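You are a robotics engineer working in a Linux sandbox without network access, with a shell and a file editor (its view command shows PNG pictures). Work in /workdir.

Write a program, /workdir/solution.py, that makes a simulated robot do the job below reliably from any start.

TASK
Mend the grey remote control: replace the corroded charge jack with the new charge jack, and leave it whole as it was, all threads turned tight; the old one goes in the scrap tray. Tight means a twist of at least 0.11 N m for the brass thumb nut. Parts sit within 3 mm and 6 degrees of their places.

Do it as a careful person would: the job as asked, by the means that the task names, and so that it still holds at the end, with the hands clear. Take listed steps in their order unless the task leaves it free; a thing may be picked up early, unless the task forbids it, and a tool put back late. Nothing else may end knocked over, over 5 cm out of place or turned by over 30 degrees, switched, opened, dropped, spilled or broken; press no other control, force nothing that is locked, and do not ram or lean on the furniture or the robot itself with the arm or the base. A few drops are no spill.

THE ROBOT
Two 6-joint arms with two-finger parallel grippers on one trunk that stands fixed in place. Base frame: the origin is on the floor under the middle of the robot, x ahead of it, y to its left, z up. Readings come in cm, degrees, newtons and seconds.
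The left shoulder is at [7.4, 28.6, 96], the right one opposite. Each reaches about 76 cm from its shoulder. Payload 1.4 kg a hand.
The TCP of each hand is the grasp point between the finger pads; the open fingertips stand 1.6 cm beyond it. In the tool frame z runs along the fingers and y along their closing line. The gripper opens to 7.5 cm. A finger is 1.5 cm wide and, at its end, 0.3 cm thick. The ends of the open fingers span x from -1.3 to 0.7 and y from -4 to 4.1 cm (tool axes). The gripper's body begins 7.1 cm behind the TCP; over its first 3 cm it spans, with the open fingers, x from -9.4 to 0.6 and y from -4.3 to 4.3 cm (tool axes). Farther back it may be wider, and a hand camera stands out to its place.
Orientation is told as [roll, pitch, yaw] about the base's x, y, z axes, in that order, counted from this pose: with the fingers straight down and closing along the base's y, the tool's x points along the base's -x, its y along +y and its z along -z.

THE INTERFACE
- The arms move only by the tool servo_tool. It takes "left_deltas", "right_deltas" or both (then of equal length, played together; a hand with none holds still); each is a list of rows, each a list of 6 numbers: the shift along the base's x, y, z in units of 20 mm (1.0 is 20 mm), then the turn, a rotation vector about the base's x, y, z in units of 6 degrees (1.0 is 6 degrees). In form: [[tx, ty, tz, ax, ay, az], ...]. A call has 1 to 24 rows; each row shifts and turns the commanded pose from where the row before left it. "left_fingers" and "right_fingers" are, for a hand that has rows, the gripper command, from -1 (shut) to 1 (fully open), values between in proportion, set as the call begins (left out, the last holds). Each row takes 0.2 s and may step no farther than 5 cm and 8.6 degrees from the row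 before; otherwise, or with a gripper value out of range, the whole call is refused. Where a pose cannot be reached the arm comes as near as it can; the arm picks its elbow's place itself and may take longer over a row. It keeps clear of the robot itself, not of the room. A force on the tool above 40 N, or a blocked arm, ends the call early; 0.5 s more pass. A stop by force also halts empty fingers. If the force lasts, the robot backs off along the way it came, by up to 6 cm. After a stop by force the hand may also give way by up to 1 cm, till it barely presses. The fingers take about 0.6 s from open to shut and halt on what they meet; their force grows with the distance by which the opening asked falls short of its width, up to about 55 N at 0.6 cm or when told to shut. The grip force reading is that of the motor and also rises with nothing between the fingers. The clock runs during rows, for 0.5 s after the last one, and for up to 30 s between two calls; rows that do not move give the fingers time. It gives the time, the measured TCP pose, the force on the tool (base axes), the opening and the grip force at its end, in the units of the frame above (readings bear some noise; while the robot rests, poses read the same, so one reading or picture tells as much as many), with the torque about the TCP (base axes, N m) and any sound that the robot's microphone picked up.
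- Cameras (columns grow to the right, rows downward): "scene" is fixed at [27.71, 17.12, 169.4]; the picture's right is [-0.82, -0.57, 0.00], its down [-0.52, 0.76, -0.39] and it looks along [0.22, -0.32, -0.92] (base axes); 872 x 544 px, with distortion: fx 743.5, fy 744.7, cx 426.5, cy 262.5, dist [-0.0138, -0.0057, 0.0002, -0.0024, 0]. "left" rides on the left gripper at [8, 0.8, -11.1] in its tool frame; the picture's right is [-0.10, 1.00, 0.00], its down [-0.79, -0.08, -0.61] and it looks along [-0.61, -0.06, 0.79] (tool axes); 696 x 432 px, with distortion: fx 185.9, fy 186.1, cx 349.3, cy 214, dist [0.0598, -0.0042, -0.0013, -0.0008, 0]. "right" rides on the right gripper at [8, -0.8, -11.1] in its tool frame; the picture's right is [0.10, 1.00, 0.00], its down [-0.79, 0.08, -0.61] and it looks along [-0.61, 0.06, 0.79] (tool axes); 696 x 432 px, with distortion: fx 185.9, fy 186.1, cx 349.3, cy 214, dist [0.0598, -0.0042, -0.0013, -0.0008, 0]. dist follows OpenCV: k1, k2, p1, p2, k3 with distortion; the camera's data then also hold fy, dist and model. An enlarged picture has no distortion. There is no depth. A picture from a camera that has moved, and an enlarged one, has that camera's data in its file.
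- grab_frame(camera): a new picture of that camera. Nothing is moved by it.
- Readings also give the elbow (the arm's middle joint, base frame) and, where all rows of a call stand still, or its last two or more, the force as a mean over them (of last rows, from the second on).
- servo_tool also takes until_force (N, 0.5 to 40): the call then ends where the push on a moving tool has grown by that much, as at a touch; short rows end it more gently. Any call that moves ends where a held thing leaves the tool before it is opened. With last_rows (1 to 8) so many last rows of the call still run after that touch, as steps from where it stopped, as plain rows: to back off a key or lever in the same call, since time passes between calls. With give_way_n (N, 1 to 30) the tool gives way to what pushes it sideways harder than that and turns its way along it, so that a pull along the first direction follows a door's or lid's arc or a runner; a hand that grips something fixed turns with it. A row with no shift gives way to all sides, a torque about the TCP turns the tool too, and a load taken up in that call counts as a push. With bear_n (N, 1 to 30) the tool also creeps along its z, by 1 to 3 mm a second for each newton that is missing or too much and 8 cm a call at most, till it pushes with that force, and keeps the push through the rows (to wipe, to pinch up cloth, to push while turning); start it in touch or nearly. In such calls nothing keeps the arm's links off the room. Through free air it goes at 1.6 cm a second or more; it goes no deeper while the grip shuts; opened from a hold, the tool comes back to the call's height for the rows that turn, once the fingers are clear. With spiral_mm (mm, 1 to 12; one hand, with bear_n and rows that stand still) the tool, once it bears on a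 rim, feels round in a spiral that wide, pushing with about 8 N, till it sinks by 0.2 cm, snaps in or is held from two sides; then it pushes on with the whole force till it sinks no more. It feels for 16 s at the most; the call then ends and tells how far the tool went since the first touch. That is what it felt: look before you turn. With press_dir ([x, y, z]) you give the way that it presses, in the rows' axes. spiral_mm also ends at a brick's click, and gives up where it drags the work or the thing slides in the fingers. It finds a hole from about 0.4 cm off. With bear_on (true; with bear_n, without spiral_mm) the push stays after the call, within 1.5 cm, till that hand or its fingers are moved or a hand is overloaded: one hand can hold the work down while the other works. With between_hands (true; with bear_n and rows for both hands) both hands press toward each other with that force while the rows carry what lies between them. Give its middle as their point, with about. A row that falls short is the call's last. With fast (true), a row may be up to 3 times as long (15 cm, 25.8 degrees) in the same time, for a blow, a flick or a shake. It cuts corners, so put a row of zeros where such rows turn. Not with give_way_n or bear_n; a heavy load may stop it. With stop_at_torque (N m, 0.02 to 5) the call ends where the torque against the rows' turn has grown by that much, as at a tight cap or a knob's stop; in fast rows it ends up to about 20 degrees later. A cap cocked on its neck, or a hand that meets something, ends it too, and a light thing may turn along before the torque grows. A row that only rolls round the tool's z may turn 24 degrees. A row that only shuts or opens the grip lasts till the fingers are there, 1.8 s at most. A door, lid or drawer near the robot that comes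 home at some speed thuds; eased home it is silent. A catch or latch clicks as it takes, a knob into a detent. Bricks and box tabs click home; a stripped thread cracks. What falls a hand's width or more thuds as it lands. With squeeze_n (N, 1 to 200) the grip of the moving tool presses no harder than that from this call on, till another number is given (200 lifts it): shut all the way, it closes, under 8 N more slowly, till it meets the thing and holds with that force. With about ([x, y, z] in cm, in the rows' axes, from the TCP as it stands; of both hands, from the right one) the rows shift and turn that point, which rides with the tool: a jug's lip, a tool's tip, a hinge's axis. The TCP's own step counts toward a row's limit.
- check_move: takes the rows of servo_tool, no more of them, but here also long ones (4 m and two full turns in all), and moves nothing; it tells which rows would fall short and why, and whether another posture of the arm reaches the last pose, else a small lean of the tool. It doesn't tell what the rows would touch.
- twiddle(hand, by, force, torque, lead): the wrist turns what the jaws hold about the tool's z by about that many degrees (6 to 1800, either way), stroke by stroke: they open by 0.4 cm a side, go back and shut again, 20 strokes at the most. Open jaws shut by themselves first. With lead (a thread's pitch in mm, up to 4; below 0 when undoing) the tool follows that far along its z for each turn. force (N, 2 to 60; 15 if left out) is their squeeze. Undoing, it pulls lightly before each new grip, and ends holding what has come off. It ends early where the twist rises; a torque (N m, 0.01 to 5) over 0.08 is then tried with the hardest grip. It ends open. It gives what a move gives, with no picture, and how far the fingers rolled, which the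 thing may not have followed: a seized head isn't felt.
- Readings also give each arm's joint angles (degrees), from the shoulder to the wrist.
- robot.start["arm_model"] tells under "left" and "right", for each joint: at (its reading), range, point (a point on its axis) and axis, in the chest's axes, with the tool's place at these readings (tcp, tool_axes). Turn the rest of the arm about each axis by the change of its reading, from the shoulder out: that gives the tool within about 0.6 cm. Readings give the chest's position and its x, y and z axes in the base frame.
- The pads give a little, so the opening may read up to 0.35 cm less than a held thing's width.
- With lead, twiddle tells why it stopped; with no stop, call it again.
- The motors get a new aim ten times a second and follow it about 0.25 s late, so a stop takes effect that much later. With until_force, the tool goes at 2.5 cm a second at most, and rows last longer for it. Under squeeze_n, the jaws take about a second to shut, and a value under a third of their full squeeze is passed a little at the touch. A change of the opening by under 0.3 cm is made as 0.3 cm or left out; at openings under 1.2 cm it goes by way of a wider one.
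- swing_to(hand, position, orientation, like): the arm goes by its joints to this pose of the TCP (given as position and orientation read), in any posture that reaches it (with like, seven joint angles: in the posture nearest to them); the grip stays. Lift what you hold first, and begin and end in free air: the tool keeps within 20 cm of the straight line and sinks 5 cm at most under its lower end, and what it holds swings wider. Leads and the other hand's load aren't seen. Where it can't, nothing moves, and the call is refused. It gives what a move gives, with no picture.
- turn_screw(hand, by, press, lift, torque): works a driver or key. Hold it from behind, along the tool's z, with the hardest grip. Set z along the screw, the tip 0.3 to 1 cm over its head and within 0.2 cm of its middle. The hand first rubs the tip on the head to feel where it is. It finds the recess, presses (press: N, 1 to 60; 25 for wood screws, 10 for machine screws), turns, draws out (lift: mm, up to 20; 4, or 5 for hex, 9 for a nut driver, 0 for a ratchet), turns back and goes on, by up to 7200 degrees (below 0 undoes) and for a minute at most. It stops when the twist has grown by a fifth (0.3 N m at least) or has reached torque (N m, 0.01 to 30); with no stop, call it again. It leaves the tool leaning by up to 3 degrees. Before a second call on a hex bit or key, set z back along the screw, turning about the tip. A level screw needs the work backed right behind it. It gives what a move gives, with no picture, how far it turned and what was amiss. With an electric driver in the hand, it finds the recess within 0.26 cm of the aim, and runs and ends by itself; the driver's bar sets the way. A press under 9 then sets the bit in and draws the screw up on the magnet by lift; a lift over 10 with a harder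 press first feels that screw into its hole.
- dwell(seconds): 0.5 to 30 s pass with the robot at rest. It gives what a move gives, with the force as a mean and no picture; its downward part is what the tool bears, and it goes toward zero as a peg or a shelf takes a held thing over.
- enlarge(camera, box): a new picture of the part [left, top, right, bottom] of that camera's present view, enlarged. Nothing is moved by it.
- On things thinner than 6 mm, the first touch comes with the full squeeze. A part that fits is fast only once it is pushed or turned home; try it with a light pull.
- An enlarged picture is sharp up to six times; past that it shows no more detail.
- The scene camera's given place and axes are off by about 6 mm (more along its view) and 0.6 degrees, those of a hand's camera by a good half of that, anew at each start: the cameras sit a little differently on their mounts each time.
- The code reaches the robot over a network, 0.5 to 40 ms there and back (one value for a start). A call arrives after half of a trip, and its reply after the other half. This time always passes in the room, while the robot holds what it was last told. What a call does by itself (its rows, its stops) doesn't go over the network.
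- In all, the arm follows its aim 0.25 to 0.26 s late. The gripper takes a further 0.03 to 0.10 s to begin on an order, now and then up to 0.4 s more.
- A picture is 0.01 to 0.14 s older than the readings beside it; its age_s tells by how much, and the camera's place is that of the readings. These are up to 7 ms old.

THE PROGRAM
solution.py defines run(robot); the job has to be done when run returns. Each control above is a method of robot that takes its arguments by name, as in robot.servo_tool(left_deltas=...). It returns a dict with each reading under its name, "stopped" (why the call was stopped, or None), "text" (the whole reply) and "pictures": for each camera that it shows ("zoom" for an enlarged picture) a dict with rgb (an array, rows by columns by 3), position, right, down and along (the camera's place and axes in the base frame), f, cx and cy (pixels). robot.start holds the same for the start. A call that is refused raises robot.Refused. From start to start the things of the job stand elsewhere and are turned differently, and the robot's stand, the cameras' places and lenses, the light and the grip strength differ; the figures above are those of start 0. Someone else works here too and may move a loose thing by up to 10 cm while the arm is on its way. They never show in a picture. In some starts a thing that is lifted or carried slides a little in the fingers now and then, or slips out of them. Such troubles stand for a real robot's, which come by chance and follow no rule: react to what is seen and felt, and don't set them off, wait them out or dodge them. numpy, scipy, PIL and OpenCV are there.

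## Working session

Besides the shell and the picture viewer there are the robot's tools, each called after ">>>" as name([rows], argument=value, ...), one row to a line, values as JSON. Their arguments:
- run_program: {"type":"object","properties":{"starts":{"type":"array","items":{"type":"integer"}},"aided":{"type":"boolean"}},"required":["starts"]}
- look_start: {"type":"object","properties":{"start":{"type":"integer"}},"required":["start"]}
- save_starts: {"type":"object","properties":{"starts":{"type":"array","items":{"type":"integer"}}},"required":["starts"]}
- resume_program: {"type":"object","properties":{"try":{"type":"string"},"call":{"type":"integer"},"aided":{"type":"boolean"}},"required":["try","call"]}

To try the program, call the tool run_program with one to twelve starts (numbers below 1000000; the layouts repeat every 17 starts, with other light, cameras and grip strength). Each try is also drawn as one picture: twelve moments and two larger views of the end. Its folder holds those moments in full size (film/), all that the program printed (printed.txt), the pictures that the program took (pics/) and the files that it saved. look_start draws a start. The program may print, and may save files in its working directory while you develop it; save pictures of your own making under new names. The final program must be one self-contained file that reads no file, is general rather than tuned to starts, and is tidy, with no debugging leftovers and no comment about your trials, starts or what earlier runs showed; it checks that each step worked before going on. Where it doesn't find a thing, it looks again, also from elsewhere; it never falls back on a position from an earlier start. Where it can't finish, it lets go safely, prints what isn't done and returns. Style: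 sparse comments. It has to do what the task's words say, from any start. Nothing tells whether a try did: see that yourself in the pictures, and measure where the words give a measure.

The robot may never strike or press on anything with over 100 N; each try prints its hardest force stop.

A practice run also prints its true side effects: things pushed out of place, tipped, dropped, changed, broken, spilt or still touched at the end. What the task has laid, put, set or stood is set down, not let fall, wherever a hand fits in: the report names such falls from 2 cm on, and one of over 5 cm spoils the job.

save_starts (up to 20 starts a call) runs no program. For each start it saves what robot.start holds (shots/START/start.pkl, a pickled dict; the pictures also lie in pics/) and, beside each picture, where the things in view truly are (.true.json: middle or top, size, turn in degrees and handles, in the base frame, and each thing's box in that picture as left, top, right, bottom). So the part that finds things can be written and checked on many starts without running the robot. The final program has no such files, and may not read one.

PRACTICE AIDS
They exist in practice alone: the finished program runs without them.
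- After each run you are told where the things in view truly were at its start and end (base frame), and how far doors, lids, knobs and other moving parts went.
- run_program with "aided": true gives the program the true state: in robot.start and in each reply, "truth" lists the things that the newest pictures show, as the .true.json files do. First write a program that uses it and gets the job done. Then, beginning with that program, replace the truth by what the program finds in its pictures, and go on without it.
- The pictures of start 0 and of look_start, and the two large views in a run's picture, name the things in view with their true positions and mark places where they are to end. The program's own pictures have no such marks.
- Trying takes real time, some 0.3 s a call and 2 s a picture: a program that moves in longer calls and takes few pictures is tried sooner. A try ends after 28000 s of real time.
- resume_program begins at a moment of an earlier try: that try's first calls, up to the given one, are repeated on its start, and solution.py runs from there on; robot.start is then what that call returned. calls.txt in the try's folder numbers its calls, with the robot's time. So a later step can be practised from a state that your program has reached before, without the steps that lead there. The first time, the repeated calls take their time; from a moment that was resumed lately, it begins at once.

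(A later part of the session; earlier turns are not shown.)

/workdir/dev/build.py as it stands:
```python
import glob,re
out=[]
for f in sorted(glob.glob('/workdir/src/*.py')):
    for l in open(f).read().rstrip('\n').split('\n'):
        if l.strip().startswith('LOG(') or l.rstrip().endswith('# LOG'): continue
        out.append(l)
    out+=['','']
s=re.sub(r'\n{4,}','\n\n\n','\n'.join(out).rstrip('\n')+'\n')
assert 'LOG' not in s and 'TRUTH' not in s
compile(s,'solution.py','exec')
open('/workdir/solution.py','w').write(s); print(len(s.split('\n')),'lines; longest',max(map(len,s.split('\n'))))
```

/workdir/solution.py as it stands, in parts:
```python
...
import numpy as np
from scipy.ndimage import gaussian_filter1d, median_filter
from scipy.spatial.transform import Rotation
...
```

```bash
cd /workdir && sed -n 1420,1815p solution.py
```

```text
            self.pick(clamp)
            self.park(self.right, [(arm, grip)])
        self.grasp(arm, clamp, grip, grip)
        for T in pose((0, -12, 12)), pose((0, 0, 3)):
            arm.travel(levelled(path[0]) @ T @ inv(arm.held))
            arm.fix()
        for T in raised(path[0], 2), *path:
            arm.go(T @ inv(arm.held), 0.5)
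            arm.settle(T @ inv(arm.held), slack(0.25, 0.25, 0.25, 3), apply(arm.held, (0, -2, 0)), 2)
        part.pose = flat(*end[:2])
        self.park(arm)
        part.lose(part.pose)

    def pick(self, part):
        """Take the part from the bench with the grip for fitting it; first move or tip it if need be."""
        for _ in range(7):
            self.find(part)
            try:
                hand, _, rolled, grip, serves = self.choose([*self.grip_options(part)], part)
            except NoRoom:
                self.sweep_out(part, part.pose[:3, 3])
                continue
            self.grasp(hand, part, rolled, grip)
            if not serves:
                self.park(hand)
            elif part.tumbled and part is not self.old:
                self.tip_over(hand, part.tipping(grip))
            else:
                return
        raise Trouble(f"the {part.name} could not be gripped the right way")

    @staticmethod
    def touch_down(arm, start, depths):
        for depth in depths:
            arm.go(raised(start, -depth), 0.35)
            if arm.tool[2, 3] > start[2, 3] - depth + 0.35:
                break

    def lower(self, arm, goal):
        """Bring the held part down till the bench takes it."""
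        arm.travel(raised(goal, 2.5))
        meant = goal @ arm.held
        self.check_load(arm)
        goal = pose((meant - goal @ arm.held)[:3, 3]) @ goal
        arm.align(raised(goal, 2.5), slack(0.3, 0.3, 0.4, 2), looks=1)
        self.touch_down(arm, goal, (0.7, 1.3, 1.9, 2.5))

    def set_down(self, arm, goal):
        self.lower(arm, goal)
        part = self.release(arm)
        part.pose = levelled(part.pose)
        arm.go(raised(arm.tool, part.size[2] + 0.5), 0.6)
        place, share, shown = self.sight(arm, part, part.pose)
        if share > 0.55 and shown > 0.45:
            part.pose = place

    def free_spot(self, arm, grip, proviso=lambda option: True):
        """A tool pose that stands the held part on the mat with this grip."""
        part, boxes, options = arm.load, self.obstacles(), []
        liked = {self.nut: (6, -18), self.clamp: (-4, -19), self.pack: (-6, 22)}.get(part, (-1, 22))
        body = np.concatenate(np.linspace(part.corners(), part.corners()[::-1], 5))
        spots = grid((-7, -22), (17, 29), 0, 1 + part.tumbled).reshape(-1, 3)
        spots = spots[norm((spots - apply(arm.to_work, arm.chain.points[0]))[:, :2], axis=1) < 60 + norm(grip[:2, 3])]
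        for spot, yaw in itertools.product(spots, range(-180, 180, 20) if part.tumbled else range(-90, 91, 30)):
            place = flat(*spot, yaw)
            outline = apply(place, body)
            inside = over_mat(outline).min()
            room = min(clearance(outline, boxes), 5) if inside > (1 if part.tumbled else -2.2) else 0
            if room > 1 + part.tumbled:
                cost = norm(spot[:2] - liked) / 10 + abs(yaw) / 40 * (not part.tumbled) + 6 / room - min(inside, 1) / 3
                options.append((cost, round(arm.width + 1.6, 1), arm, place @ grip, place))
        return self.choose(sorted(options, key=lambda option: option[0])[:2500], None, 0.6, proviso)[1]

    def can_take(self, hand, part, place, grip):
        points = apply(place @ grip, hand_points(part.across(grip) + 1.6))
        return clearance(points, self.obstacles(part)) > 0.8 and hand.reaches(place @ grip)

    def park(self, arm, takers=None):
        """Set the held part down where one of these hands gets its grip, or else a useful one."""
        part = arm.load
        useful = [(hand, part.grip(*grip)) for hand, *grip in self.useful_grips(part)[:1 if part.round else None]]
        proviso = lambda option: any(self.can_take(hand, part, option[4], grip) for hand, grip in takers or useful)
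        try:
            goal = self.free_spot(arm, inv(arm.held), proviso)
        except NoRoom:
            goal = self.free_spot(arm, inv(arm.held))
        self.set_down(self.use(arm), goal)

    def tip_over(self, arm, tipping):
        part = arm.load
        drawn_back = lambda tool: pose(tool[:3, 2] * (-4, -4, -0.6) * part.long) @ tool
        self.lower(arm, self.free_spot(arm, tipping @ inv(arm.held), lambda option: arm.reaches(drawn_back(option[3]))))
        self.release(arm, 0.7 if part.long else 1.4)
        part.rolling = part.pose[:3, :3] @ part.righting
        part.lose(part.pose)
        if part.long:  # it leans on the lower finger
            arm.go(drawn_back(arm.tool), 0.5)
        arm.go(raised(arm.tool, 3), 0.6)


# ---------------------------------------------------------------- the repair

THREAD_PITCH = 0.08
THREAD_END, STUD_TIP = 7.8, 8.3
TIGHT = 0.27  # N m over the wrist's own drag: well over what is asked, as the reading is rough
PULLING_GRIP = hand_at(0, 0.6, 1.55, -90, -27)  # on the pack, leant clear of the other hand


class Repair(Bench):

    def in_remote(self, part):
        self.find(part)
        return norm((part.pose - part.seat)[:3, 3]) < 1.8

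    def grip_in_seat(self, arm, part, grip, tolerance):
        goal = raised(part.pose, max(0, part.seat[2, 3] - part.pose[2, 3])) @ grip
        over = raised(goal, max(1.8, 7 - apply(goal, TIPS)[2]))
        self.use(arm).travel(raised(over, 1.5), opening=part.size[0] + 1.1)
        if not arm.fix():
            raise Trouble("the remote control is not where it was")
        arm.go(over, 0.5)
        arm.align(over, slack(0.15, 0.2, 0.3))
        arm.go(goal, 0.4)
        if not arm.align(goal, tolerance) and not arm.align(goal, 2 * tolerance, looks=2):
            arm.go(over, 0.5)
            raise Trouble(f"the fingers do not get round the {part.name}")
        self.close_on(arm, part, goal, grip)

    # The thumb nut.

    def nut_grip(self, yaw, height):
        return pose((0, 0, height)) @ self.nut.grip(turn=yaw - self.nut.yaw)

    def stroke_ends(self):
        yaws = [yaw for yaw in range(-85, 170, 5) if self.right.posture(self.nut_grip(yaw, 9)) is not None]
        runs = np.split(yaws, np.flatnonzero(np.diff(yaws) > 5) + 1)
        longest = max(runs, key=len)
        if len(longest) < 22:
            raise Trouble("the thumb nut is out of reach")
        return longest[0] + 10, longest[-1] - 10

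    def swing(self, start, degrees, rise=0.0, hop=0.0, **options):
        """Take the tool from the pose `start` round the stud."""
        arm, path = self.right, []
        for share in eased(int(abs(degrees) / (18 if hop else 12)) + 1):
            lift = rise * share + hop * np.sin(np.pi * share)
            path += arm.line_to(flat(0, 0, lift, degrees * share) @ start, 9, path[-1] if path else arm.q)[-1:]
        arm.follow(path, fast=True, **options)

    def grip_nut(self, yaw, squeeze):
        """Come to the nut on its stud with this yaw and take it."""
        arm, nut = self.use(self.right), self.nut
        goal = self.nut_grip(yaw, nut.pose[2, 3])
        if norm(apply(arm.tool, TIPS) - apply(goal, TIPS)) < 0.8:
            now = yaw_of(arm.tool)
            self.swing(self.nut_grip(now, nut.pose[2, 3]), yaw - now, hop=0.5, learn=True)
        else:
            arm.travel(raised(goal, 3.5), opening=3)
            arm.align(raised(goal, 1.8), slack(0.15, 0.15, 0.3))
            arm.go(goal, 0.5)
        arm.fix()
        arm.settle(goal, slack(0.1, 0.1, 0.12))
        self.close_on(arm, nut, goal, nut.grip(), squeeze)
        return goal

    def leave_nut(self, height):
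        self.release(self.right).pose = pose((0, 0, height))
        self.right.anchor()

    def take_nut_off(self):
        arm, nut = self.right, self.nut
        if not self.in_remote(nut):
            return
        low, high = self.stroke_ends()
        for _ in range(int(12 * 360 / (high - low))):
            rise = THREAD_PITCH * (high - low) / 360
            height = min(nut.pose[2, 3] + rise, THREAD_END)
            self.swing(self.grip_nut(low, 50), high - low, rise)
            if height > THREAD_END - 0.1 and self.comes_free(arm):
                arm.go(raised(arm.tool, 1), 0.4)
                return self.park(arm)
            self.leave_nut(height)
        raise Trouble("the thumb nut does not come off")

    def twists(self):
        """Turn on round the stud in small steps, giving the twist read after each."""
        arm = self.right
        start, q = arm.tool, arm.q
        for degrees in range(3, 40, 3):
            ahead = arm.line_to(flat(0, 0, 0, -degrees) @ start, 9, q)[-1]
            way, q = np.clip((ahead - q) / (0.3 * DEG), -1, 1) * (0, 0, 0, 1, 1, 1), ahead
            arm.send([q + arm.lead(q, way)] * 2)
            yield arm.torque[2]

    def resistance(self, drag):
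        """Turn on with a hard grip for as long as the nut resists; gives the most twist that it took."""
        self.right.grip(0, squeeze_n=200)
        felt = []
        for twist in self.twists():
            felt.append(twist - drag)
            if felt[-1] > TIGHT or len(felt) > 4 and max(felt[-4:]) < 0.07:
                break
        return max(felt)

    def start_nut(self, yaw, stroke):
        """Set the nut on the stud and turn it till the thread holds it."""
        arm = self.right
        self.pick(self.nut)
        arm.held = arm.held @ flat(0, 0, 0, yaw_of(inv(arm.held)) - yaw)
        for _ in range(3):
            self.lower_onto_stud(arm, THREAD_END + 0.2)
            self.swing(pose((0, 0, THREAD_END)) @ inv(arm.held), -stroke - 30, force=(0, 0, -2))
            if not self.comes_free(arm):
                return self.leave_nut(THREAD_END - 0.05)
        raise Trouble("the thumb nut does not take the thread")

    def put_nut_on(self):
        arm, nut = self.right, self.nut
        low, high = self.stroke_ends()
        stroke, drag, felt = high - low - 35, None, [0, 0]
        if not self.in_remote(nut):
            self.start_nut(high, stroke)
        for _ in range(int(12 * 360 / stroke)):
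            height = max(nut.pose[2, 3] - THREAD_PITCH * stroke / 360, nut.seat[2, 3])
            # With so light a grip the fingers slip before the thread is strained.
            self.swing(self.grip_nut(high, 12), -stroke, force=(0, 0, -1))
            if drag is not None and height < nut.seat[2, 3] + 0.07:
                felt.append(self.resistance(drag))
            self.leave_nut(height)
            if drag is None:
                drag = max(0, np.median([*itertools.islice(self.twists(), 5)]))
            if felt[-1] > TIGHT or min(felt[-2:]) > 0.7 * TIGHT:
                break
        else:
            raise Trouble("the thumb nut does not come tight")
        arm.go(raised(arm.tool, 2.5), 0.5)
        arm.go(self.nut_grip(high - 30, STUD_TIP + 1.5))
        if not self.seated(arm, nut):
            raise Trouble("the thumb nut is not down on the clamp")

    # Taking parts out.

    def lift_clamp(self):
        arm, clamp = self.right, self.clamp
        self.grip_in_seat(arm, clamp, clamp.grip(self.seat_pitch(clamp)), slack(0.1, 0.2, 0.1))
        if not any(self.comes_free(arm, lift) for lift in (1.0, 1.6)):
            self.let_go_in_seat(arm)
            raise Trouble("the pack clamp does not lift")
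        arm.go(raised(clamp.seat, 2.6) @ inv(arm.held), 0.4)

    @contextlib.contextmanager
    def holding_down(self):
        """The right hand presses on the clamp's post meanwhile; gives a way to renew that press."""
        arm, press = self.right, pose((0.4, 1.6, 6.3), (27 * DEG, 0, 0)) @ hand_at(0, 0, 0, 0, -11)
        corner = (0.55, 0, 1.55)
        bear_down = lambda: arm.drive([(press, (0, 8, -22), 8)], corner)
        self.resting.discard(arm)
        arm.travel(pose((0, -4, 5.5)) @ press, opening=0)
        arm.fix()
        arm.go(raised(press, 2.8))
        arm.align(raised(press, 2.8), slack(0.2, 0.2, 0.3, 2))
        try:
            arm.go(press, 0.4)
            bear_down()
            yield bear_down
        finally:
            if arm.aim is not None:
                arm.bears([(press, (0, 0, 0), 8)], corner)
            arm.go(raised(press, 3))
            arm.go(pose((0, -5, 5.5)) @ press)

    def pull_out(self, part):
        arm, place = self.left, part.pose
        if part is self.pack:
            self.grip_in_seat(arm, part, PULLING_GRIP, slack(0.15, 0.3, 0.25))
        else:
            self.grip_in_seat(arm, part, part.grip(self.seat_pitch(part)), slack(0.12, 0.12, 0.15))
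        start, upward = arm.tool, arm.straight_pull()
        rise = lambda: arm.tool[2, 3] - start[2, 3]
        with self.holding_down() as bear_down:
            arm.heard = ""
            arm.grip(0, squeeze_n=200)
            for pull in range(4, 37, 2):
                jolted = not arm.bears([(start, pull * upward, 3)])
                # The arm bends under the pull, so the readings rise before the part does.
                if "pop" in arm.heard or rise() > 1.1 + 0.03 * pull:
                    if rise() < 1.6:
                        arm.go(pose((0, -0.2, 2)) @ start, 0.5)
                    break
                if jolted:
                    bear_down()
            else:
                arm.drive([(start, (0, 0, 0), 5)])
        arm.fix()
        if rise() < 0.7:
            arm.go(start, 0.25)
            self.let_go_in_seat(arm)
            part.pose = place
            raise Trouble(f"the {part.name} does not come out")

    def take(self, part):
        """Get the part into the hand that fits it, from the mat or out of the remote."""
        if not self.in_remote(part):
            self.pick(part)
        elif part is self.clamp:
            self.lift_clamp()
        else:
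            self.pull_out(part)

    def set_aside(self, part):
        if self.in_remote(part):
            self.take(part)
            self.park(self.fitter(part))

    def scrap_old_jack(self):
        arm, old, tray = self.left, self.old, self.tray
        in_tray = lambda: (abs(apply(inv(tray.pose), old.pose[:3, 3])) < tray.box[1] - (0.5, 0.5, 0)).all()
        self.find(tray)
        self.find(old)
        if in_tray():
            return
        self.take(old)
        for _ in range(4):
            self.find(tray)
            options = []
            for yaw, lean in itertools.product(range(-180, 180, 20), (0, 8, 16, 24)):
                goal = arm.leant(flat(*tray.pose[:2, 3], 0.4 + lean / 50, yaw) @ inv(arm.held), lean)
                options.append((abs(yaw) / 200 + lean / 10, 2.6, arm, goal))
            goal, before = self.choose(options, tray)[1], tray.pose
            self.use(arm).travel(raised(goal, 3))
            if self.still_there(arm, tray):
                break
        else:
            raise Trouble("the scrap tray keeps moving")
        self.set_down(arm, pose((*(tray.pose - before)[:2, 3], 0)) @ goal)
        if not in_tray():
            raise Trouble("the corroded jack does not lie in the tray")

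    # Putting parts in.

    def lower_onto_stud(self, arm, height):
        """Set the held part's bore over the stud and work it down past the tip to this height."""
        at = lambda z, x=0, y=0: pose((x, y, z)) @ inv(arm.held)
        self.use(arm).travel(at(STUD_TIP + 1.5))
        for _ in range(4):
            arm.fix()
            self.check_load(arm)
            bore = arm.held[:3, 3]
            arm.go(at(STUD_TIP + 0.3), 0.4)
            arm.align(at(STUD_TIP + 0.2), slack(0.08, 0.08, 0.15, 1.2), bore)
            arm.go(at(STUD_TIP - 0.7), 0.2)
            for _ in range(5):
                arm.fix()
                x, y, z = apply(arm.tool, bore)
                if z < height and np.hypot(x, y) < (0.11 if z > THREAD_END else 0.25):
                    return
                arm.go(at(z - 0.3, -0.4 * x, -0.4 * y), 0.2, force=(0, 0, -1))
            arm.go(at(STUD_TIP + 0.8), 0.4)
        raise Trouble(f"the {arm.load.name} does not go onto the stud")

    def put_clamp_on(self):
        arm, clamp = self.right, self.clamp
        self.take(clamp)
        self.lower_onto_stud(arm, STUD_TIP - 0.6)
        at = lambda z, yaw=0: clamp.seat @ flat(0, 0, z, yaw) @ inv(arm.held)
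        for yaw in (0, 3, -3, 6, -6):
            arm.drive([(at(0.7, yaw), (0, 0, -1), 5)])
            arm.fix()
            if (arm.tool @ arm.held)[2, 3] < clamp.seat[2, 3] + 0.9:
                break
        else:
            raise Trouble("the pack clamp does not go onto its pin")
        arm.drive([(at(-0.3), (0, 0, -2), 6)])
        self.let_go_in_seat(arm)
        for _ in range(3):
            seated = self.seated(arm, clamp)
            if clamp.pose is None or abs(yaw_of(clamp.pose)) < 3:
                break
            arm.go(at(0), 0.4)  # a light pinch sets it straight
            arm.align(at(0), slack(0.06, 0.2, 0.15), looks=3)
            arm.grip(0, squeeze_n=5)
            arm.grip(arm.width + 1.1)
            arm.go(raised(arm.tool, 2.5), 0.5)
        if not seated:
            raise Trouble("the pack clamp is not seated")

    def put_pack_in(self):
        """One end goes in first and is pushed to the wall; then the pack is levelled and pressed down."""
        arm, pack = self.left, self.pack
        self.take(pack)
        at = lambda x, y, z, dip=0: pack.seat @ pose((x, y, z), (-dip * DEG, 0, 0)) @ inv(arm.held)
        off = lambda: (arm.tool @ arm.held - pack.seat)[:3, 3]
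        self.use(arm).travel(at(0, 0, 3.5))
        for attempt in range(4):
            arm.fix()
            self.check_load(arm)
```

```bash
cd /workdir && sed -i 's/import gaussian_filter1d, median_filter/import gaussian_filter1d/; s/for attempt in range(4):/for _ in range(4):/' src/*.py && python dev/build.py; diff dev/solution_093.py solution.py; python -c "import solution; print('ok')"; cp solution.py dev/solution_094.py; rm -rf dev/src_094; cp -r src dev/src_094; ls runs | grep -E "start(62[5-9]|63[0-9])$"; echo "none used above"
```

```text
1943 lines; longest 120
13c13
< from scipy.ndimage import gaussian_filter1d, median_filter
---
> from scipy.ndimage import gaussian_filter1d
1813c1813
<         for attempt in range(4):
---
>         for _ in range(4):
ok
none used above
```

>>> run_program(starts=[625,626,627,628,629,630,631,632,633,634,635,637])

```text
start 625: the program ran to its end; ended at 862 s after 534 calls; force stops 1, the hardest at 40 N; side effects: none; picture: runs/094_start625/film.png
truly, at the start (base frame, cm): yellow battery pack middle [36.9, -7.1, 81.5], turned -90.0 degrees; red pack clamp middle [36.9, -13.3, 82.4], turned -90.0 degrees; new charge jack middle [38.8, 5.7, 75.9], turned 141.0 degrees; brass thumb nut middle [36.9, -15.4, 83.2], turned -90.0 degrees; scrap tray top [47.0, 8.3, 75.6], turned -90.0 degrees; grey remote control middle [42.9, -11.2, 79.4], turned -90.0 degrees; repair board middle [42.5, -13.2, 76.2], turned -90.0 degrees; scrap tray middle [47.0, 8.3, 76.1], turned -90.0 degrees
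truly, at the end (base frame, cm): yellow battery pack middle [36.7, -7.2, 81.5], turned -90.0 degrees; red pack clamp middle [36.7, -13.5, 82.4], turned -90.0 degrees; new charge jack middle [36.7, -3.3, 79.2], turned -90.0 degrees; brass thumb nut middle [36.7, -15.6, 83.2], turned -13.0 degrees; corroded charge jack middle [47.1, 7.7, 76.3], turned -90.0 degrees; scrap tray top [47.0, 8.3, 75.6], turned -90.0 degrees; grey remote control middle [42.8, -11.4, 79.4], turned -90.0 degrees; repair board middle [42.4, -13.2, 76.2], turned -90.0 degrees; brown carton right bottom flap middle [50.3, 44.5, 74.4], turned to -0.0 degrees (shut 90.0, open 0.0); brown carton back bottom flap middle [49.9, 47.5, 75.1], turned to 0.0 degrees (shut 90.0, open 0.0); brown carton right wall middle [58.0, 44.5, 74.4], turned to 2.0 degrees (shut 90.0, open 0.0); brown carton back wall middle [58.0, 47.5, 75.1], turned to 178.0 degrees (shut 90.0, open 0.0); brown carton front bottom flap middle [49.9, 61.5, 74.2], turned to 0.0 degrees (shut 90.0, open 0.0); scrap tray middle [47.0, 8.3, 76.1], turned -90.0 degrees; orange t-shirt middle [60.7, -57.6, 77.7], its own corners (two of the hem, then the upper outer ends) [[62.7, -63.1, 74.3], [59.0, -57.7, 74.1], [62.5, -48.4, 74.1], [65.7, -55.5, 74.1]], the middle of its top edge [62.4, -53.7, 79.3], 17% lying open; brown carton left bottom flap middle [50.3, 64.5, 74.8], turned to 0.0 degrees (shut 90.0, open 0.0)
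truly, parts that move: brown carton right bottom flap turns from 90 (shut) to 0 (open) degrees: -0 at the start, -0 to -0 on the way, -0 at the end; brown carton back bottom flap turns from 90 (shut) to 0 (open) degrees: 0 at the start, 0 to 0 on the way, 0 at the end; brown carton right wall turns from 90 (shut) to 0 (open) degrees: 2 at the start, 2 to 2 on the way, 2 at the end; brown carton back wall turns from 90 (shut) to 0 (open) degrees: 178 at the start, 178 to 178 on the way, 178 at the end; brown carton front bottom flap turns from 90 (shut) to 0 (open) degrees: 0 at the start, 0 to 0 on the way, 0 at the end; brown carton left bottom flap turns from 90 (shut) to 0 (open) degrees: 0 at the start, 0 to 0 on the way, 0 at the end; brown carton right top flap turns from 90 (shut) to 0 (open) degrees: -0 at the start, -0 to -0 on the way, -0 at the end
The new jack is in, the remote control is whole again, and the old jack is in the scrap tray.

start 626: the program ran to its end; ended at 825 s after 514 calls; force stops 0; side effects: none; picture: runs/094_start626/film.png
truly, at the start (base frame, cm): yellow battery pack middle [41.9, 8.0, 81.5], turned -90.0 degrees; red pack clamp middle [41.9, 1.7, 82.4], turned -90.0 degrees; new charge jack middle [37.1, 21.2, 75.9], turned 23.0 degrees; brass thumb nut middle [41.9, -0.4, 83.2], turned -90.0 degrees; scrap tray top [52.0, 23.3, 75.6], turned -90.0 degrees; scrap tray middle [52.0, 23.3, 76.1], turned -90.0 degrees; grey remote control middle [47.9, 3.8, 79.4], turned -90.0 degrees; repair board middle [47.5, 1.8, 76.2], turned -90.0 degrees
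truly, at the end (base frame, cm): yellow battery pack middle [41.8, 7.9, 81.5], turned -90.0 degrees; red pack clamp middle [41.9, 1.6, 82.4], turned -90.0 degrees; new charge jack middle [41.8, 11.8, 79.2], turned -90.0 degrees; brass thumb nut middle [41.8, -0.5, 83.2], turned -5.0 degrees; corroded charge jack middle [51.8, 22.6, 76.3], turned -90.0 degrees; scrap tray top [52.0, 23.3, 75.6], turned -90.0 degrees; scrap tray middle [52.0, 23.3, 76.1], turned -90.0 degrees; grey remote control middle [47.8, 3.7, 79.4], turned -90.0 degrees; brown carton right bottom flap middle [55.2, 59.5, 74.4], turned to -0.0 degrees (shut 90.0, open 0.0); orange t-shirt middle [65.8, -42.6, 77.7], its own corners (two of the hem, then the upper outer ends) [[67.8, -48.1, 74.3], [64.1, -42.7, 74.1], [67.5, -33.3, 74.1], [70.7, -40.5, 74.1]], the middle of its top edge [67.5, -38.7, 79.3], 17% lying open; brown carton back bottom flap middle [54.8, 62.5, 75.1], turned to 0.0 degrees (shut 90.0, open 0.0); repair board middle [47.5, 1.8, 76.2], turned -90.0 degrees
truly, parts that move: brown carton right bottom flap turns from 90 (shut) to 0 (open) degrees: -0 at the start, -0 to -0 on the way, -0 at the end; brown carton back bottom flap turns from 90 (shut) to 0 (open) degrees: 0 at the start, 0 to 0 on the way, 0 at the end; brown carton right wall turns from 90 (shut) to 0 (open) degrees: 2 at the start, 2 to 2 on the way, 2 at the end; brown carton back wall turns from 90 (shut) to 0 (open) degrees: 178 at the start, 178 to 178 on the way, 178 at the end; brown carton right top flap turns from 90 (shut) to 0 (open) degrees: -0 at the start, -0 to -0 on the way, -0 at the end
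The new jack is in, the remote control is whole again, and the old jack is in the scrap tray.

start 627: the program ran to its end; ended at 893 s after 562 calls; force stops 1, the hardest at 40 N; side effects: none; picture: runs/094_start627/film.png
truly, at the start (base frame, cm): yellow battery pack middle [36.9, -7.0, 81.5], turned -90.0 degrees; red pack clamp middle [36.9, -13.3, 82.4], turned -90.0 degrees; new charge jack middle [31.1, -12.3, 75.9], turned 162.0 degrees; brass thumb nut middle [36.9, -15.4, 83.2], turned -90.0 degrees; scrap tray top [47.0, 8.3, 75.6], turned -90.0 degrees; grey remote control middle [42.9, -11.2, 79.4], turned -90.0 degrees; repair board middle [42.5, -13.2, 76.2], turned -90.0 degrees; scrap tray middle [47.0, 8.3, 76.1], turned -90.0 degrees
truly, at the end (base frame, cm): yellow battery pack middle [36.9, -7.1, 81.5], turned -91.0 degrees; red pack clamp middle [36.7, -13.4, 82.4], turned -89.0 degrees; new charge jack middle [36.9, -3.1, 79.2], turned -90.0 degrees; brass thumb nut middle [36.8, -15.4, 83.2], turned 96.0 degrees; corroded charge jack middle [47.0, 8.0, 76.3], turned -90.0 degrees; scrap tray top [47.0, 8.3, 75.6], turned -90.0 degrees; grey remote control middle [42.8, -11.2, 79.4], turned -90.0 degrees; brown carton right bottom flap middle [50.2, 44.5, 74.4], turned to -0.0 degrees (shut 90.0, open 0.0); brown carton back bottom flap middle [49.8, 47.5, 75.1], turned to 0.0 degrees (shut 90.0, open 0.0); repair board middle [42.5, -13.1, 76.2], turned -90.0 degrees; brown carton right wall middle [58.0, 44.5, 74.4], turned to 2.0 degrees (shut 90.0, open 0.0); brown carton back wall middle [58.0, 47.5, 75.1], turned to 178.0 degrees (shut 90.0, open 0.0); brown carton front bottom flap middle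 [49.8, 61.5, 74.2], turned to 0.0 degrees (shut 90.0, open 0.0); scrap tray middle [47.0, 8.3, 76.1], turned -90.0 degrees; brown carton left bottom flap middle [50.2, 64.5, 74.8], turned to 0.0 degrees (shut 90.0, open 0.0); red tape gun middle [62.3, 25.9, 76.9], turned 2.0 degrees
truly, parts that move: brown carton right bottom flap turns from 90 (shut) to 0 (open) degrees: -0 at the start, -0 to -0 on the way, -0 at the end; brown carton back bottom flap turns from 90 (shut) to 0 (open) degrees: 0 at the start, 0 to 0 on the way, 0 at the end; brown carton right wall turns from 90 (shut) to 0 (open) degrees: 2 at the start, 2 to 2 on the way, 2 at the end; brown carton back wall turns from 90 (shut) to 0 (open) degrees: 178 at the start, 178 to 178 on the way, 178 at the end; brown carton front bottom flap turns from 90 (shut) to 0 (open) degrees: 0 at the start, 0 to 0 on the way, 0 at the end; brown carton left bottom flap turns from 90 (shut) to 0 (open) degrees: 0 at the start, 0 to 0 on the way, 0 at the end; brown carton right top flap turns from 90 (shut) to 0 (open) degrees: -0 at the start, -0 to -0 on the way, -0 at the end
The new jack is in, the remote control is whole again, and the old jack is in the scrap tray.

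start 628: the program ran to its end; ended at 849 s after 546 calls; force stops 0; side effects: none; picture: runs/094_start628/film.png
truly, at the start (base frame, cm): yellow battery pack middle [46.9, 3.0, 81.5], turned -90.0 degrees; red pack clamp middle [46.9, -3.3, 82.4], turned -90.0 degrees; new charge jack middle [41.2, 10.8, 75.9], turned -104.0 degrees; brass thumb nut middle [46.9, -5.4, 83.2], turned -90.0 degrees; scrap tray top [57.0, 18.3, 75.6], turned -90.0 degrees; grey remote control middle [52.9, -1.2, 79.4], turned -90.0 degrees; repair board middle [52.5, -3.2, 76.2], turned -90.0 degrees; scrap tray middle [57.0, 18.3, 76.1], turned -90.0 degrees
truly, at the end (base frame, cm): yellow battery pack middle [46.9, 2.9, 81.5], turned -90.0 degrees; red pack clamp middle [46.8, -3.4, 82.4], turned -90.0 degrees; new charge jack middle [46.9, 6.8, 79.2], turned -90.0 degrees; brass thumb nut middle [46.8, -5.5, 83.2], turned -53.0 degrees; corroded charge jack middle [56.4, 18.0, 76.3], turned -89.0 degrees; scrap tray top [57.0, 18.3, 75.6], turned -90.0 degrees; brown carton right bottom flap middle [60.2, 54.5, 74.4], turned to -0.0 degrees (shut 90.0, open 0.0); brown carton back bottom flap middle [59.8, 57.5, 75.1], turned to 0.0 degrees (shut 90.0, open 0.0); scrap tray middle [57.0, 18.3, 76.1], turned -90.0 degrees; brown carton right wall middle [68.0, 54.5, 74.4], turned to 2.0 degrees (shut 90.0, open 0.0); brown carton back wall middle [68.0, 57.5, 75.1], turned to 178.0 degrees (shut 90.0, open 0.0); grey remote control middle [52.9, -1.3, 79.4], turned -90.0 degrees
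truly, parts that move: brown carton right bottom flap turns from 90 (shut) to 0 (open) degrees: -0 at the start, -0 to -0 on the way, -0 at the end; brown carton back bottom flap turns from 90 (shut) to 0 (open) degrees: 0 at the start, 0 to 0 on the way, 0 at the end; brown carton right wall turns from 90 (shut) to 0 (open) degrees: 2 at the start, 2 to 2 on the way, 2 at the end; brown carton back wall turns from 90 (shut) to 0 (open) degrees: 178 at the start, 178 to 178 on the way, 178 at the end; brown carton right top flap turns from 90 (shut) to 0 (open) degrees: -0 at the start, -0 to -0 on the way, -0 at the end
The new jack is in, the remote control is whole again, and the old jack is in the scrap tray.

start 629: the program ran to its end; ended at 876 s after 557 calls; force stops 0; side effects: none; picture: runs/094_start629/film.png
truly, at the start (base frame, cm): yellow battery pack middle [46.9, -7.0, 81.5], turned -90.0 degrees; red pack clamp middle [46.9, -13.3, 82.4], turned -90.0 degrees; new charge jack middle [43.1, 4.7, 75.9], turned 171.0 degrees; brass thumb nut middle [46.9, -15.4, 83.2], turned -90.0 degrees; scrap tray top [53.6, 10.2, 75.6], turned 58.0 degrees; scrap tray middle [53.6, 10.2, 76.1], turned 58.0 degrees; grey remote control middle [52.9, -11.2, 79.4], turned -90.0 degrees; repair board middle [52.5, -13.2, 76.2], turned -90.0 degrees
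truly, at the end (base frame, cm): yellow battery pack middle [46.8, -7.0, 81.5], turned -90.0 degrees; red pack clamp middle [46.8, -13.3, 82.4], turned -91.0 degrees; new charge jack middle [46.8, -3.0, 79.2], turned -90.0 degrees; brass thumb nut middle [46.8, -15.3, 83.2], turned 88.0 degrees; corroded charge jack middle [53.4, 9.6, 76.3], turned -90.0 degrees; scrap tray top [53.6, 10.2, 75.6], turned 57.0 degrees; brown carton right bottom flap middle [60.2, 44.5, 74.4], turned to -0.0 degrees (shut 90.0, open 0.0); brown carton back bottom flap middle [59.8, 47.5, 75.1], turned to 0.0 degrees (shut 90.0, open 0.0); grey remote control middle [52.8, -11.1, 79.4], turned -90.0 degrees; scrap tray middle [53.6, 10.2, 76.1], turned 57.0 degrees; repair board middle [52.5, -13.2, 76.2], turned -90.0 degrees; brown carton right wall middle [68.0, 44.5, 74.4], turned to 2.0 degrees (shut 90.0, open 0.0); brown carton back wall middle [68.0, 47.5, 75.1], turned to 178.0 degrees (shut 90.0, open 0.0); brown carton front bottom flap middle [59.8, 61.5, 74.2], turned to 0.0 degrees (shut 90.0, open 0.0)
truly, parts that move: brown carton right bottom flap turns from 90 (shut) to 0 (open) degrees: -0 at the start, -0 to -0 on the way, -0 at the end; brown carton back bottom flap turns from 90 (shut) to 0 (open) degrees: 0 at the start, 0 to 0 on the way, 0 at the end; brown carton right wall turns from 90 (shut) to 0 (open) degrees: 2 at the start, 2 to 2 on the way, 2 at the end; brown carton back wall turns from 90 (shut) to 0 (open) degrees: 178 at the start, 178 to 178 on the way, 178 at the end; brown carton front bottom flap turns from 90 (shut) to 0 (open) degrees: 0 at the start, 0 to 0 on the way, 0 at the end; brown carton left bottom flap turns from 90 (shut) to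 0 (open) degrees: 0 at the start, 0 to 0 on the way, 0 at the end; brown carton right top flap turns from 90 (shut) to 0 (open) degrees: -0 at the start, -0 to -0 on the way, -0 at the end
The new jack is in, the remote control is whole again, and the old jack is in the scrap tray.

start 630: the program ran to its end; ended at 864 s after 525 calls; force stops 0; side effects: none; picture: runs/094_start630/film.png
truly, at the start (base frame, cm): yellow battery pack middle [31.9, 3.0, 81.5], turned -90.0 degrees; red pack clamp middle [31.9, -3.3, 82.4], turned -90.0 degrees; new charge jack middle [33.0, 15.9, 75.9], turned 126.0 degrees; brass thumb nut middle [31.9, -5.4, 83.2], turned -90.0 degrees; scrap tray top [23.2, 15.8, 75.6], turned -174.0 degrees; grey remote control middle [37.9, -1.2, 79.4], turned -90.0 degrees; scrap tray middle [23.2, 15.8, 76.1], turned -174.0 degrees; repair board middle [37.5, -3.2, 76.2], turned -90.0 degrees; red tape gun middle [57.3, 35.9, 76.9], turned 2.0 degrees; brown carton right bottom flap middle [45.2, 54.5, 74.4], turned to -0.0 degrees (shut 90.0, open 0.0); brown carton back bottom flap middle [44.8, 57.5, 75.1], turned to 0.0 degrees (shut 90.0, open 0.0)
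truly, at the end (base frame, cm): yellow battery pack middle [31.9, 3.0, 81.5], turned -91.0 degrees; red pack clamp middle [31.8, -3.3, 82.4], turned -91.0 degrees; new charge jack middle [31.9, 6.9, 79.2], turned -90.0 degrees; brass thumb nut middle [31.8, -5.4, 83.2], turned 4.0 degrees; corroded charge jack middle [23.1, 16.2, 76.3], turned -89.0 degrees; scrap tray top [23.2, 15.8, 75.6], turned -174.0 degrees; scrap tray middle [23.2, 15.8, 76.1], turned -174.0 degrees; brown carton right bottom flap middle [45.2, 54.5, 74.4], turned to -0.0 degrees (shut 90.0, open 0.0); brown carton back bottom flap middle [44.8, 57.5, 75.1], turned to 0.0 degrees (shut 90.0, open 0.0); orange t-shirt middle [55.8, -47.6, 77.7], its own corners (two of the hem, then the upper outer ends) [[57.8, -53.1, 74.3], [54.1, -47.7, 74.1], [57.5, -38.3, 74.1], [60.7, -45.5, 74.1]], the middle of its top edge [57.5, -43.7, 79.3], 17% lying open; grey remote control middle [37.9, -1.2, 79.4], turned -91.0 degrees; red tape gun middle [57.3, 35.9, 76.9], turned 2.0 degrees; brown carton right wall middle [53.0, 54.5, 74.4], turned to 2.0 degrees (shut 90.0, open 0.0); repair board middle [37.4, -3.2, 76.2], turned -90.0 degrees; brown carton back wall middle [53.0, 57.5, 75.1], turned to 178.0 degrees (shut 90.0, open 0.0); blue lead middle [52.6, -64.5, 74.3]
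truly, parts that move: brown carton right bottom flap turns from 90 (shut) to 0 (open) degrees: -0 at the start, -0 to -0 on the way, -0 at the end; brown carton back bottom flap turns from 90 (shut) to 0 (open) degrees: 0 at the start, 0 to 0 on the way, 0 at the end; brown carton right wall turns from 90 (shut) to 0 (open) degrees: 2 at the start, 2 to 2 on the way, 2 at the end; brown carton back wall turns from 90 (shut) to 0 (open) degrees: 178 at the start, 178 to 178 on the way, 178 at the end; brown carton right top flap turns from 90 (shut) to 0 (open) degrees: -0 at the start, -0 to -0 on the way, -0 at the end
The new jack is in, the remote control is whole again, and the old jack is in the scrap tray.

start 631: the program ran to its end; ended at 867 s after 540 calls; force stops 0; side effects: none; picture: runs/094_start631/film.png
truly, at the start (base frame, cm): yellow battery pack middle [36.9, 3.0, 81.5], turned -90.0 degrees; red pack clamp middle [36.9, -3.3, 82.4], turned -90.0 degrees; new charge jack middle [31.3, -0.1, 75.9], turned 54.0 degrees; brass thumb nut middle [36.9, -5.4, 83.2], turned -90.0 degrees; corroded charge jack middle [36.9, 6.9, 79.2], turned -90.0 degrees; scrap tray top [47.0, 18.3, 75.6], turned -90.0 degrees; grey remote control middle [42.9, -1.2, 79.4], turned -90.0 degrees; scrap tray middle [47.0, 18.3, 76.1], turned -90.0 degrees; repair board middle [42.5, -3.2, 76.2], turned -90.0 degrees
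truly, at the end (base frame, cm): yellow battery pack middle [36.7, 2.8, 81.5], turned -90.0 degrees; red pack clamp middle [36.7, -3.5, 82.4], turned -90.0 degrees; new charge jack middle [36.7, 6.7, 79.2], turned -90.0 degrees; brass thumb nut middle [36.7, -5.6, 83.2], turned -35.0 degrees; corroded charge jack middle [46.8, 17.6, 76.3], turned -89.0 degrees; scrap tray top [46.9, 18.3, 75.6], turned -90.0 degrees; scrap tray middle [46.9, 18.3, 76.1], turned -90.0 degrees; brown carton right bottom flap middle [50.2, 54.5, 74.4], turned to -0.0 degrees (shut 90.0, open 0.0); orange t-shirt middle [60.8, -47.6, 77.7], its own corners (two of the hem, then the upper outer ends) [[62.8, -53.1, 74.3], [59.1, -47.7, 74.1], [62.5, -38.3, 74.1], [65.7, -45.5, 74.1]], the middle of its top edge [62.5, -43.7, 79.3], 17% lying open; brown carton back bottom flap middle [49.8, 57.5, 75.1], turned to 0.0 degrees (shut 90.0, open 0.0); grey remote control middle [42.7, -1.4, 79.4], turned -90.0 degrees; repair board middle [42.4, -3.2, 76.2], turned -90.0 degrees; brown carton right wall middle [58.0, 54.5, 74.4], turned to 2.0 degrees (shut 90.0, open 0.0); red tape gun middle [62.3, 35.9, 76.9], turned 2.0 degrees; brown carton back wall middle [58.0, 57.5, 75.1], turned to 178.0 degrees (shut 90.0, open 0.0); blue lead middle [57.6, -64.5, 74.3]
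truly, parts that move: brown carton right bottom flap turns from 90 (shut) to 0 (open) degrees: -0 at the start, -0 to -0 on the way, -0 at the end; brown carton back bottom flap turns from 90 (shut) to 0 (open) degrees: 0 at the start, 0 to 0 on the way, 0 at the end; brown carton right wall turns from 90 (shut) to 0 (open) degrees: 2 at the start, 2 to 2 on the way, 2 at the end; brown carton back wall turns from 90 (shut) to 0 (open) degrees: 178 at the start, 178 to 178 on the way, 178 at the end
The new jack is in, the remote control is whole again, and the old jack is in the scrap tray.

start 632: the program ran to its end; ended at 823 s after 502 calls; force stops 0; side effects: none; picture: runs/094_start632/film.png
truly, at the start (base frame, cm): yellow battery pack middle [46.9, 2.9, 81.5], turned -90.0 degrees; red pack clamp middle [46.9, -3.3, 82.4], turned -90.0 degrees; new charge jack middle [46.5, 12.6, 75.9], turned 34.0 degrees; brass thumb nut middle [46.9, -5.4, 83.2], turned -90.0 degrees; scrap tray top [52.0, 20.2, 75.6], turned -13.0 degrees; grey remote control middle [52.9, -1.2, 79.4], turned -90.0 degrees; scrap tray middle [52.0, 20.2, 76.1], turned -13.0 degrees; repair board middle [52.5, -3.2, 76.2], turned -90.0 degrees
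truly, at the end (base frame, cm): yellow battery pack middle [46.8, 2.8, 81.5], turned -90.0 degrees; red pack clamp middle [46.7, -3.5, 82.4], turned -90.0 degrees; new charge jack middle [46.8, 6.7, 79.2], turned -90.0 degrees; brass thumb nut middle [46.7, -5.6, 83.2], turned -46.0 degrees; corroded charge jack middle [51.7, 19.5, 76.3], turned -90.0 degrees; scrap tray top [52.0, 20.2, 75.6], turned -13.0 degrees; scrap tray middle [52.0, 20.2, 76.1], turned -13.0 degrees; brown carton right bottom flap middle [60.3, 54.5, 74.4], turned to -0.0 degrees (shut 90.0, open 0.0); brown carton back bottom flap middle [59.9, 57.5, 75.1], turned to 0.0 degrees (shut 90.0, open 0.0)
truly, parts that move: brown carton right bottom flap turns from 90 (shut) to 0 (open) degrees: -0 at the start, -0 to -0 on the way, -0 at the end; brown carton back bottom flap turns from 90 (shut) to 0 (open) degrees: 0 at the start, 0 to 0 on the way, 0 at the end; brown carton right wall turns from 90 (shut) to 0 (open) degrees: 2 at the start, 2 to 2 on the way, 2 at the end; brown carton back wall turns from 90 (shut) to 0 (open) degrees: 178 at the start, 178 to 178 on the way, 178 at the end; brown carton right top flap turns from 90 (shut) to 0 (open) degrees: -0 at the start, -0 to -0 on the way, -0 at the end
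The new jack is in, the remote control is whole again, and the old jack is in the scrap tray.

start 633: the program ran to its end; ended at 1112 s after 724 calls; force stops 0; side effects: none; picture: runs/094_start633/film.png
truly, at the start (base frame, cm): yellow battery pack middle [46.9, -7.1, 81.5], turned -90.0 degrees; red pack clamp middle [46.9, -13.3, 82.4], turned -90.0 degrees; new charge jack middle [43.5, 2.3, 75.9], turned 14.0 degrees; brass thumb nut middle [46.9, -15.4, 83.2], turned -90.0 degrees; corroded charge jack middle [46.9, -3.1, 79.2], turned -90.0 degrees; scrap tray top [51.8, 10.2, 75.6], turned 36.0 degrees; grey remote control middle [52.9, -11.2, 79.4], turned -90.0 degrees; repair board middle [52.5, -13.2, 76.2], turned -90.0 degrees; scrap tray middle [51.8, 10.2, 76.1], turned 36.0 degrees
truly, at the end (base frame, cm): yellow battery pack middle [46.8, -7.2, 81.5], turned -90.0 degrees; red pack clamp middle [46.8, -13.5, 82.4], turned -90.0 degrees; new charge jack middle [46.8, -3.3, 79.2], turned -90.0 degrees; brass thumb nut middle [46.8, -15.6, 83.2], turned 94.0 degrees; corroded charge jack middle [51.8, 10.1, 76.3], turned -90.0 degrees; scrap tray top [51.8, 10.2, 75.6], turned 36.0 degrees; grey remote control middle [52.8, -11.4, 79.4], turned -90.0 degrees; brown carton back bottom flap middle [59.9, 47.5, 75.1], turned to 0.0 degrees (shut 90.0, open 0.0); brown carton right bottom flap middle [60.3, 44.5, 74.4], turned to -0.0 degrees (shut 90.0, open 0.0); repair board middle [52.5, -13.2, 76.2], turned -90.0 degrees; scrap tray middle [51.8, 10.2, 76.1], turned 36.0 degrees; brown carton front bottom flap middle [59.9, 61.5, 74.2], turned to 0.0 degrees (shut 90.0, open 0.0); brown carton right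 wall middle [68.0, 44.5, 74.4], turned to 2.0 degrees (shut 90.0, open 0.0); brown carton back wall middle [68.0, 47.5, 75.1], turned to 178.0 degrees (shut 90.0, open 0.0); brown carton left bottom flap middle [60.3, 64.5, 74.8], turned to 0.0 degrees (shut 90.0, open 0.0)
truly, parts that move: brown carton right bottom flap turns from 90 (shut) to 0 (open) degrees: -0 at the start, -0 to -0 on the way, -0 at the end; brown carton back bottom flap turns from 90 (shut) to 0 (open) degrees: 0 at the start, 0 to 0 on the way, 0 at the end; brown carton front bottom flap turns from 90 (shut) to 0 (open) degrees: 0 at the start, 0 to 0 on the way, 0 at the end; brown carton right wall turns from 90 (shut) to 0 (open) degrees: 2 at the start, 2 to 2 on the way, 2 at the end; brown carton back wall turns from 90 (shut) to 0 (open) degrees: 178 at the start, 178 to 178 on the way, 178 at the end; brown carton left bottom flap turns from 90 (shut) to 0 (open) degrees: 0 at the start, 0 to 0 on the way, 0 at the end; brown carton right top flap turns from 90 (shut) to 0 (open) degrees: -0 at the start, -0 to -0 on the way, -0 at the end
While trying to fit the new jack: the new jack has moved
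The new jack is in, the remote control is whole again, and the old jack is in the scrap tray.

start 634: the program ran to its end; ended at 891 s after 546 calls; force stops 0; side effects: none; picture: runs/094_start634/film.png
truly, at the start (base frame, cm): yellow battery pack middle [46.9, -7.0, 81.5], turned -90.0 degrees; red pack clamp middle [46.9, -13.3, 82.4], turned -90.0 degrees; new charge jack middle [41.2, -3.4, 75.9], turned -146.0 degrees; brass thumb nut middle [46.9, -15.4, 83.2], turned -90.0 degrees; scrap tray top [54.9, 10.0, 75.6], turned -103.0 degrees; grey remote control middle [52.9, -11.2, 79.4], turned -90.0 degrees; repair board middle [52.5, -13.2, 76.2], turned -90.0 degrees; scrap tray middle [54.9, 10.0, 76.1], turned -103.0 degrees
truly, at the end (base frame, cm): yellow battery pack middle [46.8, -7.0, 81.5], turned -90.0 degrees; red pack clamp middle [46.8, -13.4, 82.4], turned -90.0 degrees; new charge jack middle [46.8, -3.1, 79.2], turned -89.0 degrees; brass thumb nut middle [46.8, -15.4, 83.2], turned 95.0 degrees; corroded charge jack middle [54.9, 10.3, 76.3], turned -90.0 degrees; scrap tray top [54.9, 10.0, 75.6], turned -103.0 degrees; brown carton right bottom flap middle [60.2, 44.5, 74.4], turned to -0.0 degrees (shut 90.0, open 0.0); brown carton back bottom flap middle [59.8, 47.5, 75.1], turned to 0.0 degrees (shut 90.0, open 0.0); grey remote control middle [52.8, -11.2, 79.4], turned -90.0 degrees; repair board middle [52.5, -13.2, 76.2], turned -90.0 degrees; scrap tray middle [54.9, 10.0, 76.1], turned -103.0 degrees; brown carton right wall middle [68.0, 44.5, 74.4], turned to 2.0 degrees (shut 90.0, open 0.0); brown carton back wall middle [68.0, 47.5, 75.1], turned to 178.0 degrees (shut 90.0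, open 0.0); brown carton front bottom flap middle [59.8, 61.5, 74.2], turned to 0.0 degrees (shut 90.0, open 0.0)
truly, parts that move: brown carton right bottom flap turns from 90 (shut) to 0 (open) degrees: -0 at the start, -0 to -0 on the way, -0 at the end; brown carton back bottom flap turns from 90 (shut) to 0 (open) degrees: 0 at the start, 0 to 0 on the way, 0 at the end; brown carton right wall turns from 90 (shut) to 0 (open) degrees: 2 at the start, 2 to 2 on the way, 2 at the end; brown carton back wall turns from 90 (shut) to 0 (open) degrees: 178 at the start, 178 to 178 on the way, 178 at the end; brown carton front bottom flap turns from 90 (shut) to 0 (open) degrees: 0 at the start, 0 to 0 on the way, 0 at the end; brown carton right top flap turns from 90 (shut) to 0 (open) degrees: -0 at the start, -0 to -0 on the way, -0 at the end
The new jack is in, the remote control is whole again, and the old jack is in the scrap tray.

start 635: the program ran to its end; ended at 870 s after 532 calls; force stops 0; side effects: none; picture: runs/094_start635/film.png
truly, at the start (base frame, cm): yellow battery pack middle [31.9, -2.0, 81.5], turned -90.0 degrees; red pack clamp middle [31.9, -8.3, 82.4], turned -90.0 degrees; new charge jack middle [38.9, 6.0, 75.9], turned -32.0 degrees; brass thumb nut middle [31.9, -10.4, 83.2], turned -90.0 degrees; scrap tray top [38.4, 15.1, 75.6], turned -80.0 degrees; grey remote control middle [37.9, -6.2, 79.4], turned -90.0 degrees; scrap tray middle [38.4, 15.1, 76.1], turned -80.0 degrees; repair board middle [37.5, -8.2, 76.2], turned -90.0 degrees; red tape gun middle [57.3, 30.9, 76.9], turned 2.0 degrees; repair leaflet middle [70.0, -9.1, 87.3], turned -92.0 degrees
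truly, at the end (base frame, cm): yellow battery pack middle [31.7, -2.2, 81.5], turned -90.0 degrees; red pack clamp middle [31.7, -8.5, 82.4], turned -90.0 degrees; new charge jack middle [31.8, 1.8, 79.2], turned -90.0 degrees; brass thumb nut middle [31.7, -10.5, 83.2], turned 7.0 degrees; corroded charge jack middle [38.3, 14.8, 76.3], turned -89.0 degrees; scrap tray top [38.3, 15.1, 75.6], turned -81.0 degrees; brown carton right bottom flap middle [45.2, 49.5, 74.4], turned to -0.0 degrees (shut 90.0, open 0.0); brown carton back bottom flap middle [44.8, 52.5, 75.1], turned to 0.0 degrees (shut 90.0, open 0.0); scrap tray middle [38.3, 15.1, 76.1], turned -81.0 degrees; grey remote control middle [37.7, -6.3, 79.4], turned -90.0 degrees; brown carton right wall middle [53.0, 49.5, 74.4], turned to 2.0 degrees (shut 90.0, open 0.0); brown carton back wall middle [53.0, 52.5, 75.1], turned to 178.0 degrees (shut 90.0, open 0.0); repair board middle [37.4, -8.2, 76.2], turned -90.0 degrees; red tape gun middle [57.3, 30.9, 76.9], turned 2.0 degrees; orange t-shirt middle [55.8, -52.6, 77.7], its own corners (two of the hem, then the upper outer ends) [[57.8, -58.1, 74.3], [54.1, -52.7, 74.1], [57.5, -43.3, 74.1], [60.7, -50.5, 74.1]], the middle of its top edge [57.5, -48.7, 79.3], 17% lying open; brown carton front bottom flap middle [44.8, 66.5, 74.2], turned to 0.0 degrees (shut 90.0, open 0.0)
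truly, parts that move: brown carton right bottom flap turns from 90 (shut) to 0 (open) degrees: -0 at the start, -0 to -0 on the way, -0 at the end; brown carton back bottom flap turns from 90 (shut) to 0 (open) degrees: 0 at the start, 0 to 0 on the way, 0 at the end; brown carton right wall turns from 90 (shut) to 0 (open) degrees: 2 at the start, 2 to 2 on the way, 2 at the end; brown carton back wall turns from 90 (shut) to 0 (open) degrees: 178 at the start, 178 to 178 on the way, 178 at the end; brown carton front bottom flap turns from 90 (shut) to 0 (open) degrees: 0 at the start, 0 to 0 on the way, 0 at the end; brown carton right top flap turns from 90 (shut) to 0 (open) degrees: -0 at the start, -0 to -0 on the way, -0 at the end
While trying to put the pack clamp back: the pack clamp has moved
The new jack is in, the remote control is whole again, and the old jack is in the scrap tray.

start 637: the program ran to its end; ended at 898 s after 564 calls; force stops 0; side effects: none; picture: runs/094_start637/film.png
truly, at the start (base frame, cm): yellow battery pack middle [46.9, -7.0, 81.5], turned -90.0 degrees; red pack clamp middle [46.9, -13.3, 82.4], turned -90.0 degrees; new charge jack middle [50.5, 2.2, 75.9], turned 49.0 degrees; brass thumb nut middle [46.9, -15.4, 83.2], turned -90.0 degrees; scrap tray top [57.0, 8.3, 75.6], turned -90.0 degrees; grey remote control middle [52.9, -11.2, 79.4], turned -90.0 degrees; repair board middle [52.5, -13.2, 76.2], turned -90.0 degrees; scrap tray middle [57.0, 8.3, 76.1], turned -90.0 degrees
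truly, at the end (base frame, cm): yellow battery pack middle [46.8, -7.2, 81.5], turned -90.0 degrees; red pack clamp middle [46.8, -13.5, 82.4], turned -90.0 degrees; new charge jack middle [46.8, -3.3, 79.2], turned -90.0 degrees; brass thumb nut middle [46.8, -15.6, 83.2], turned -43.0 degrees; corroded charge jack middle [57.0, 8.6, 76.3], turned -70.0 degrees; scrap tray top [57.0, 8.3, 75.6], turned -90.0 degrees; grey remote control middle [52.8, -11.4, 79.4], turned -90.0 degrees; repair board middle [52.4, -13.2, 76.2], turned -90.0 degrees; brown carton right bottom flap middle [60.2, 44.5, 74.4], turned to -0.0 degrees (shut 90.0, open 0.0); brown carton back bottom flap middle [59.8, 47.5, 75.1], turned to 0.0 degrees (shut 90.0, open 0.0)
truly, parts that move: brown carton right bottom flap turns from 90 (shut) to 0 (open) degrees: -0 at the start, -0 to -0 on the way, -0 at the end; brown carton back bottom flap turns from 90 (shut) to 0 (open) degrees: 0 at the start, 0 to 0 on the way, 0 at the end; brown carton right wall turns from 90 (shut) to 0 (open) degrees: 2 at the start, 2 to 2 on the way, 2 at the end; brown carton back wall turns from 90 (shut) to 0 (open) degrees: 178 at the start, 178 to 178 on the way, 178 at the end; brown carton right top flap turns from 90 (shut) to 0 (open) degrees: -0 at the start, -0 to -0 on the way, -0 at the end
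The new jack is in, the remote control is whole again, and the old jack is in the scrap tray.
```

```bash
cd /workdir && cmp solution.py runs/094_start637/solution.py && echo "delivered file = tested file" && python - <<'E'
from PIL import Image, ImageDraw
import glob
ds=sorted(glob.glob('runs/094_start*'))
W,H=480,300
im=Image.new('RGB',(W*4,H*3))
for i,d in enumerate(ds):
    p=Image.open(sorted(glob.glob(d+'/film/*.png'))[-1]).convert('RGB');p.thumbnail((W,H));im.paste(p,((i%4)*W,(i//4)*H))
    ImageDraw.Draw(im).text(((i%4)*W+3,(i//4)*H+3),d[-3:],fill=(255,255,0))
im.save('dev/ends094.png')
E
```

```text
delivered file = tested file
```

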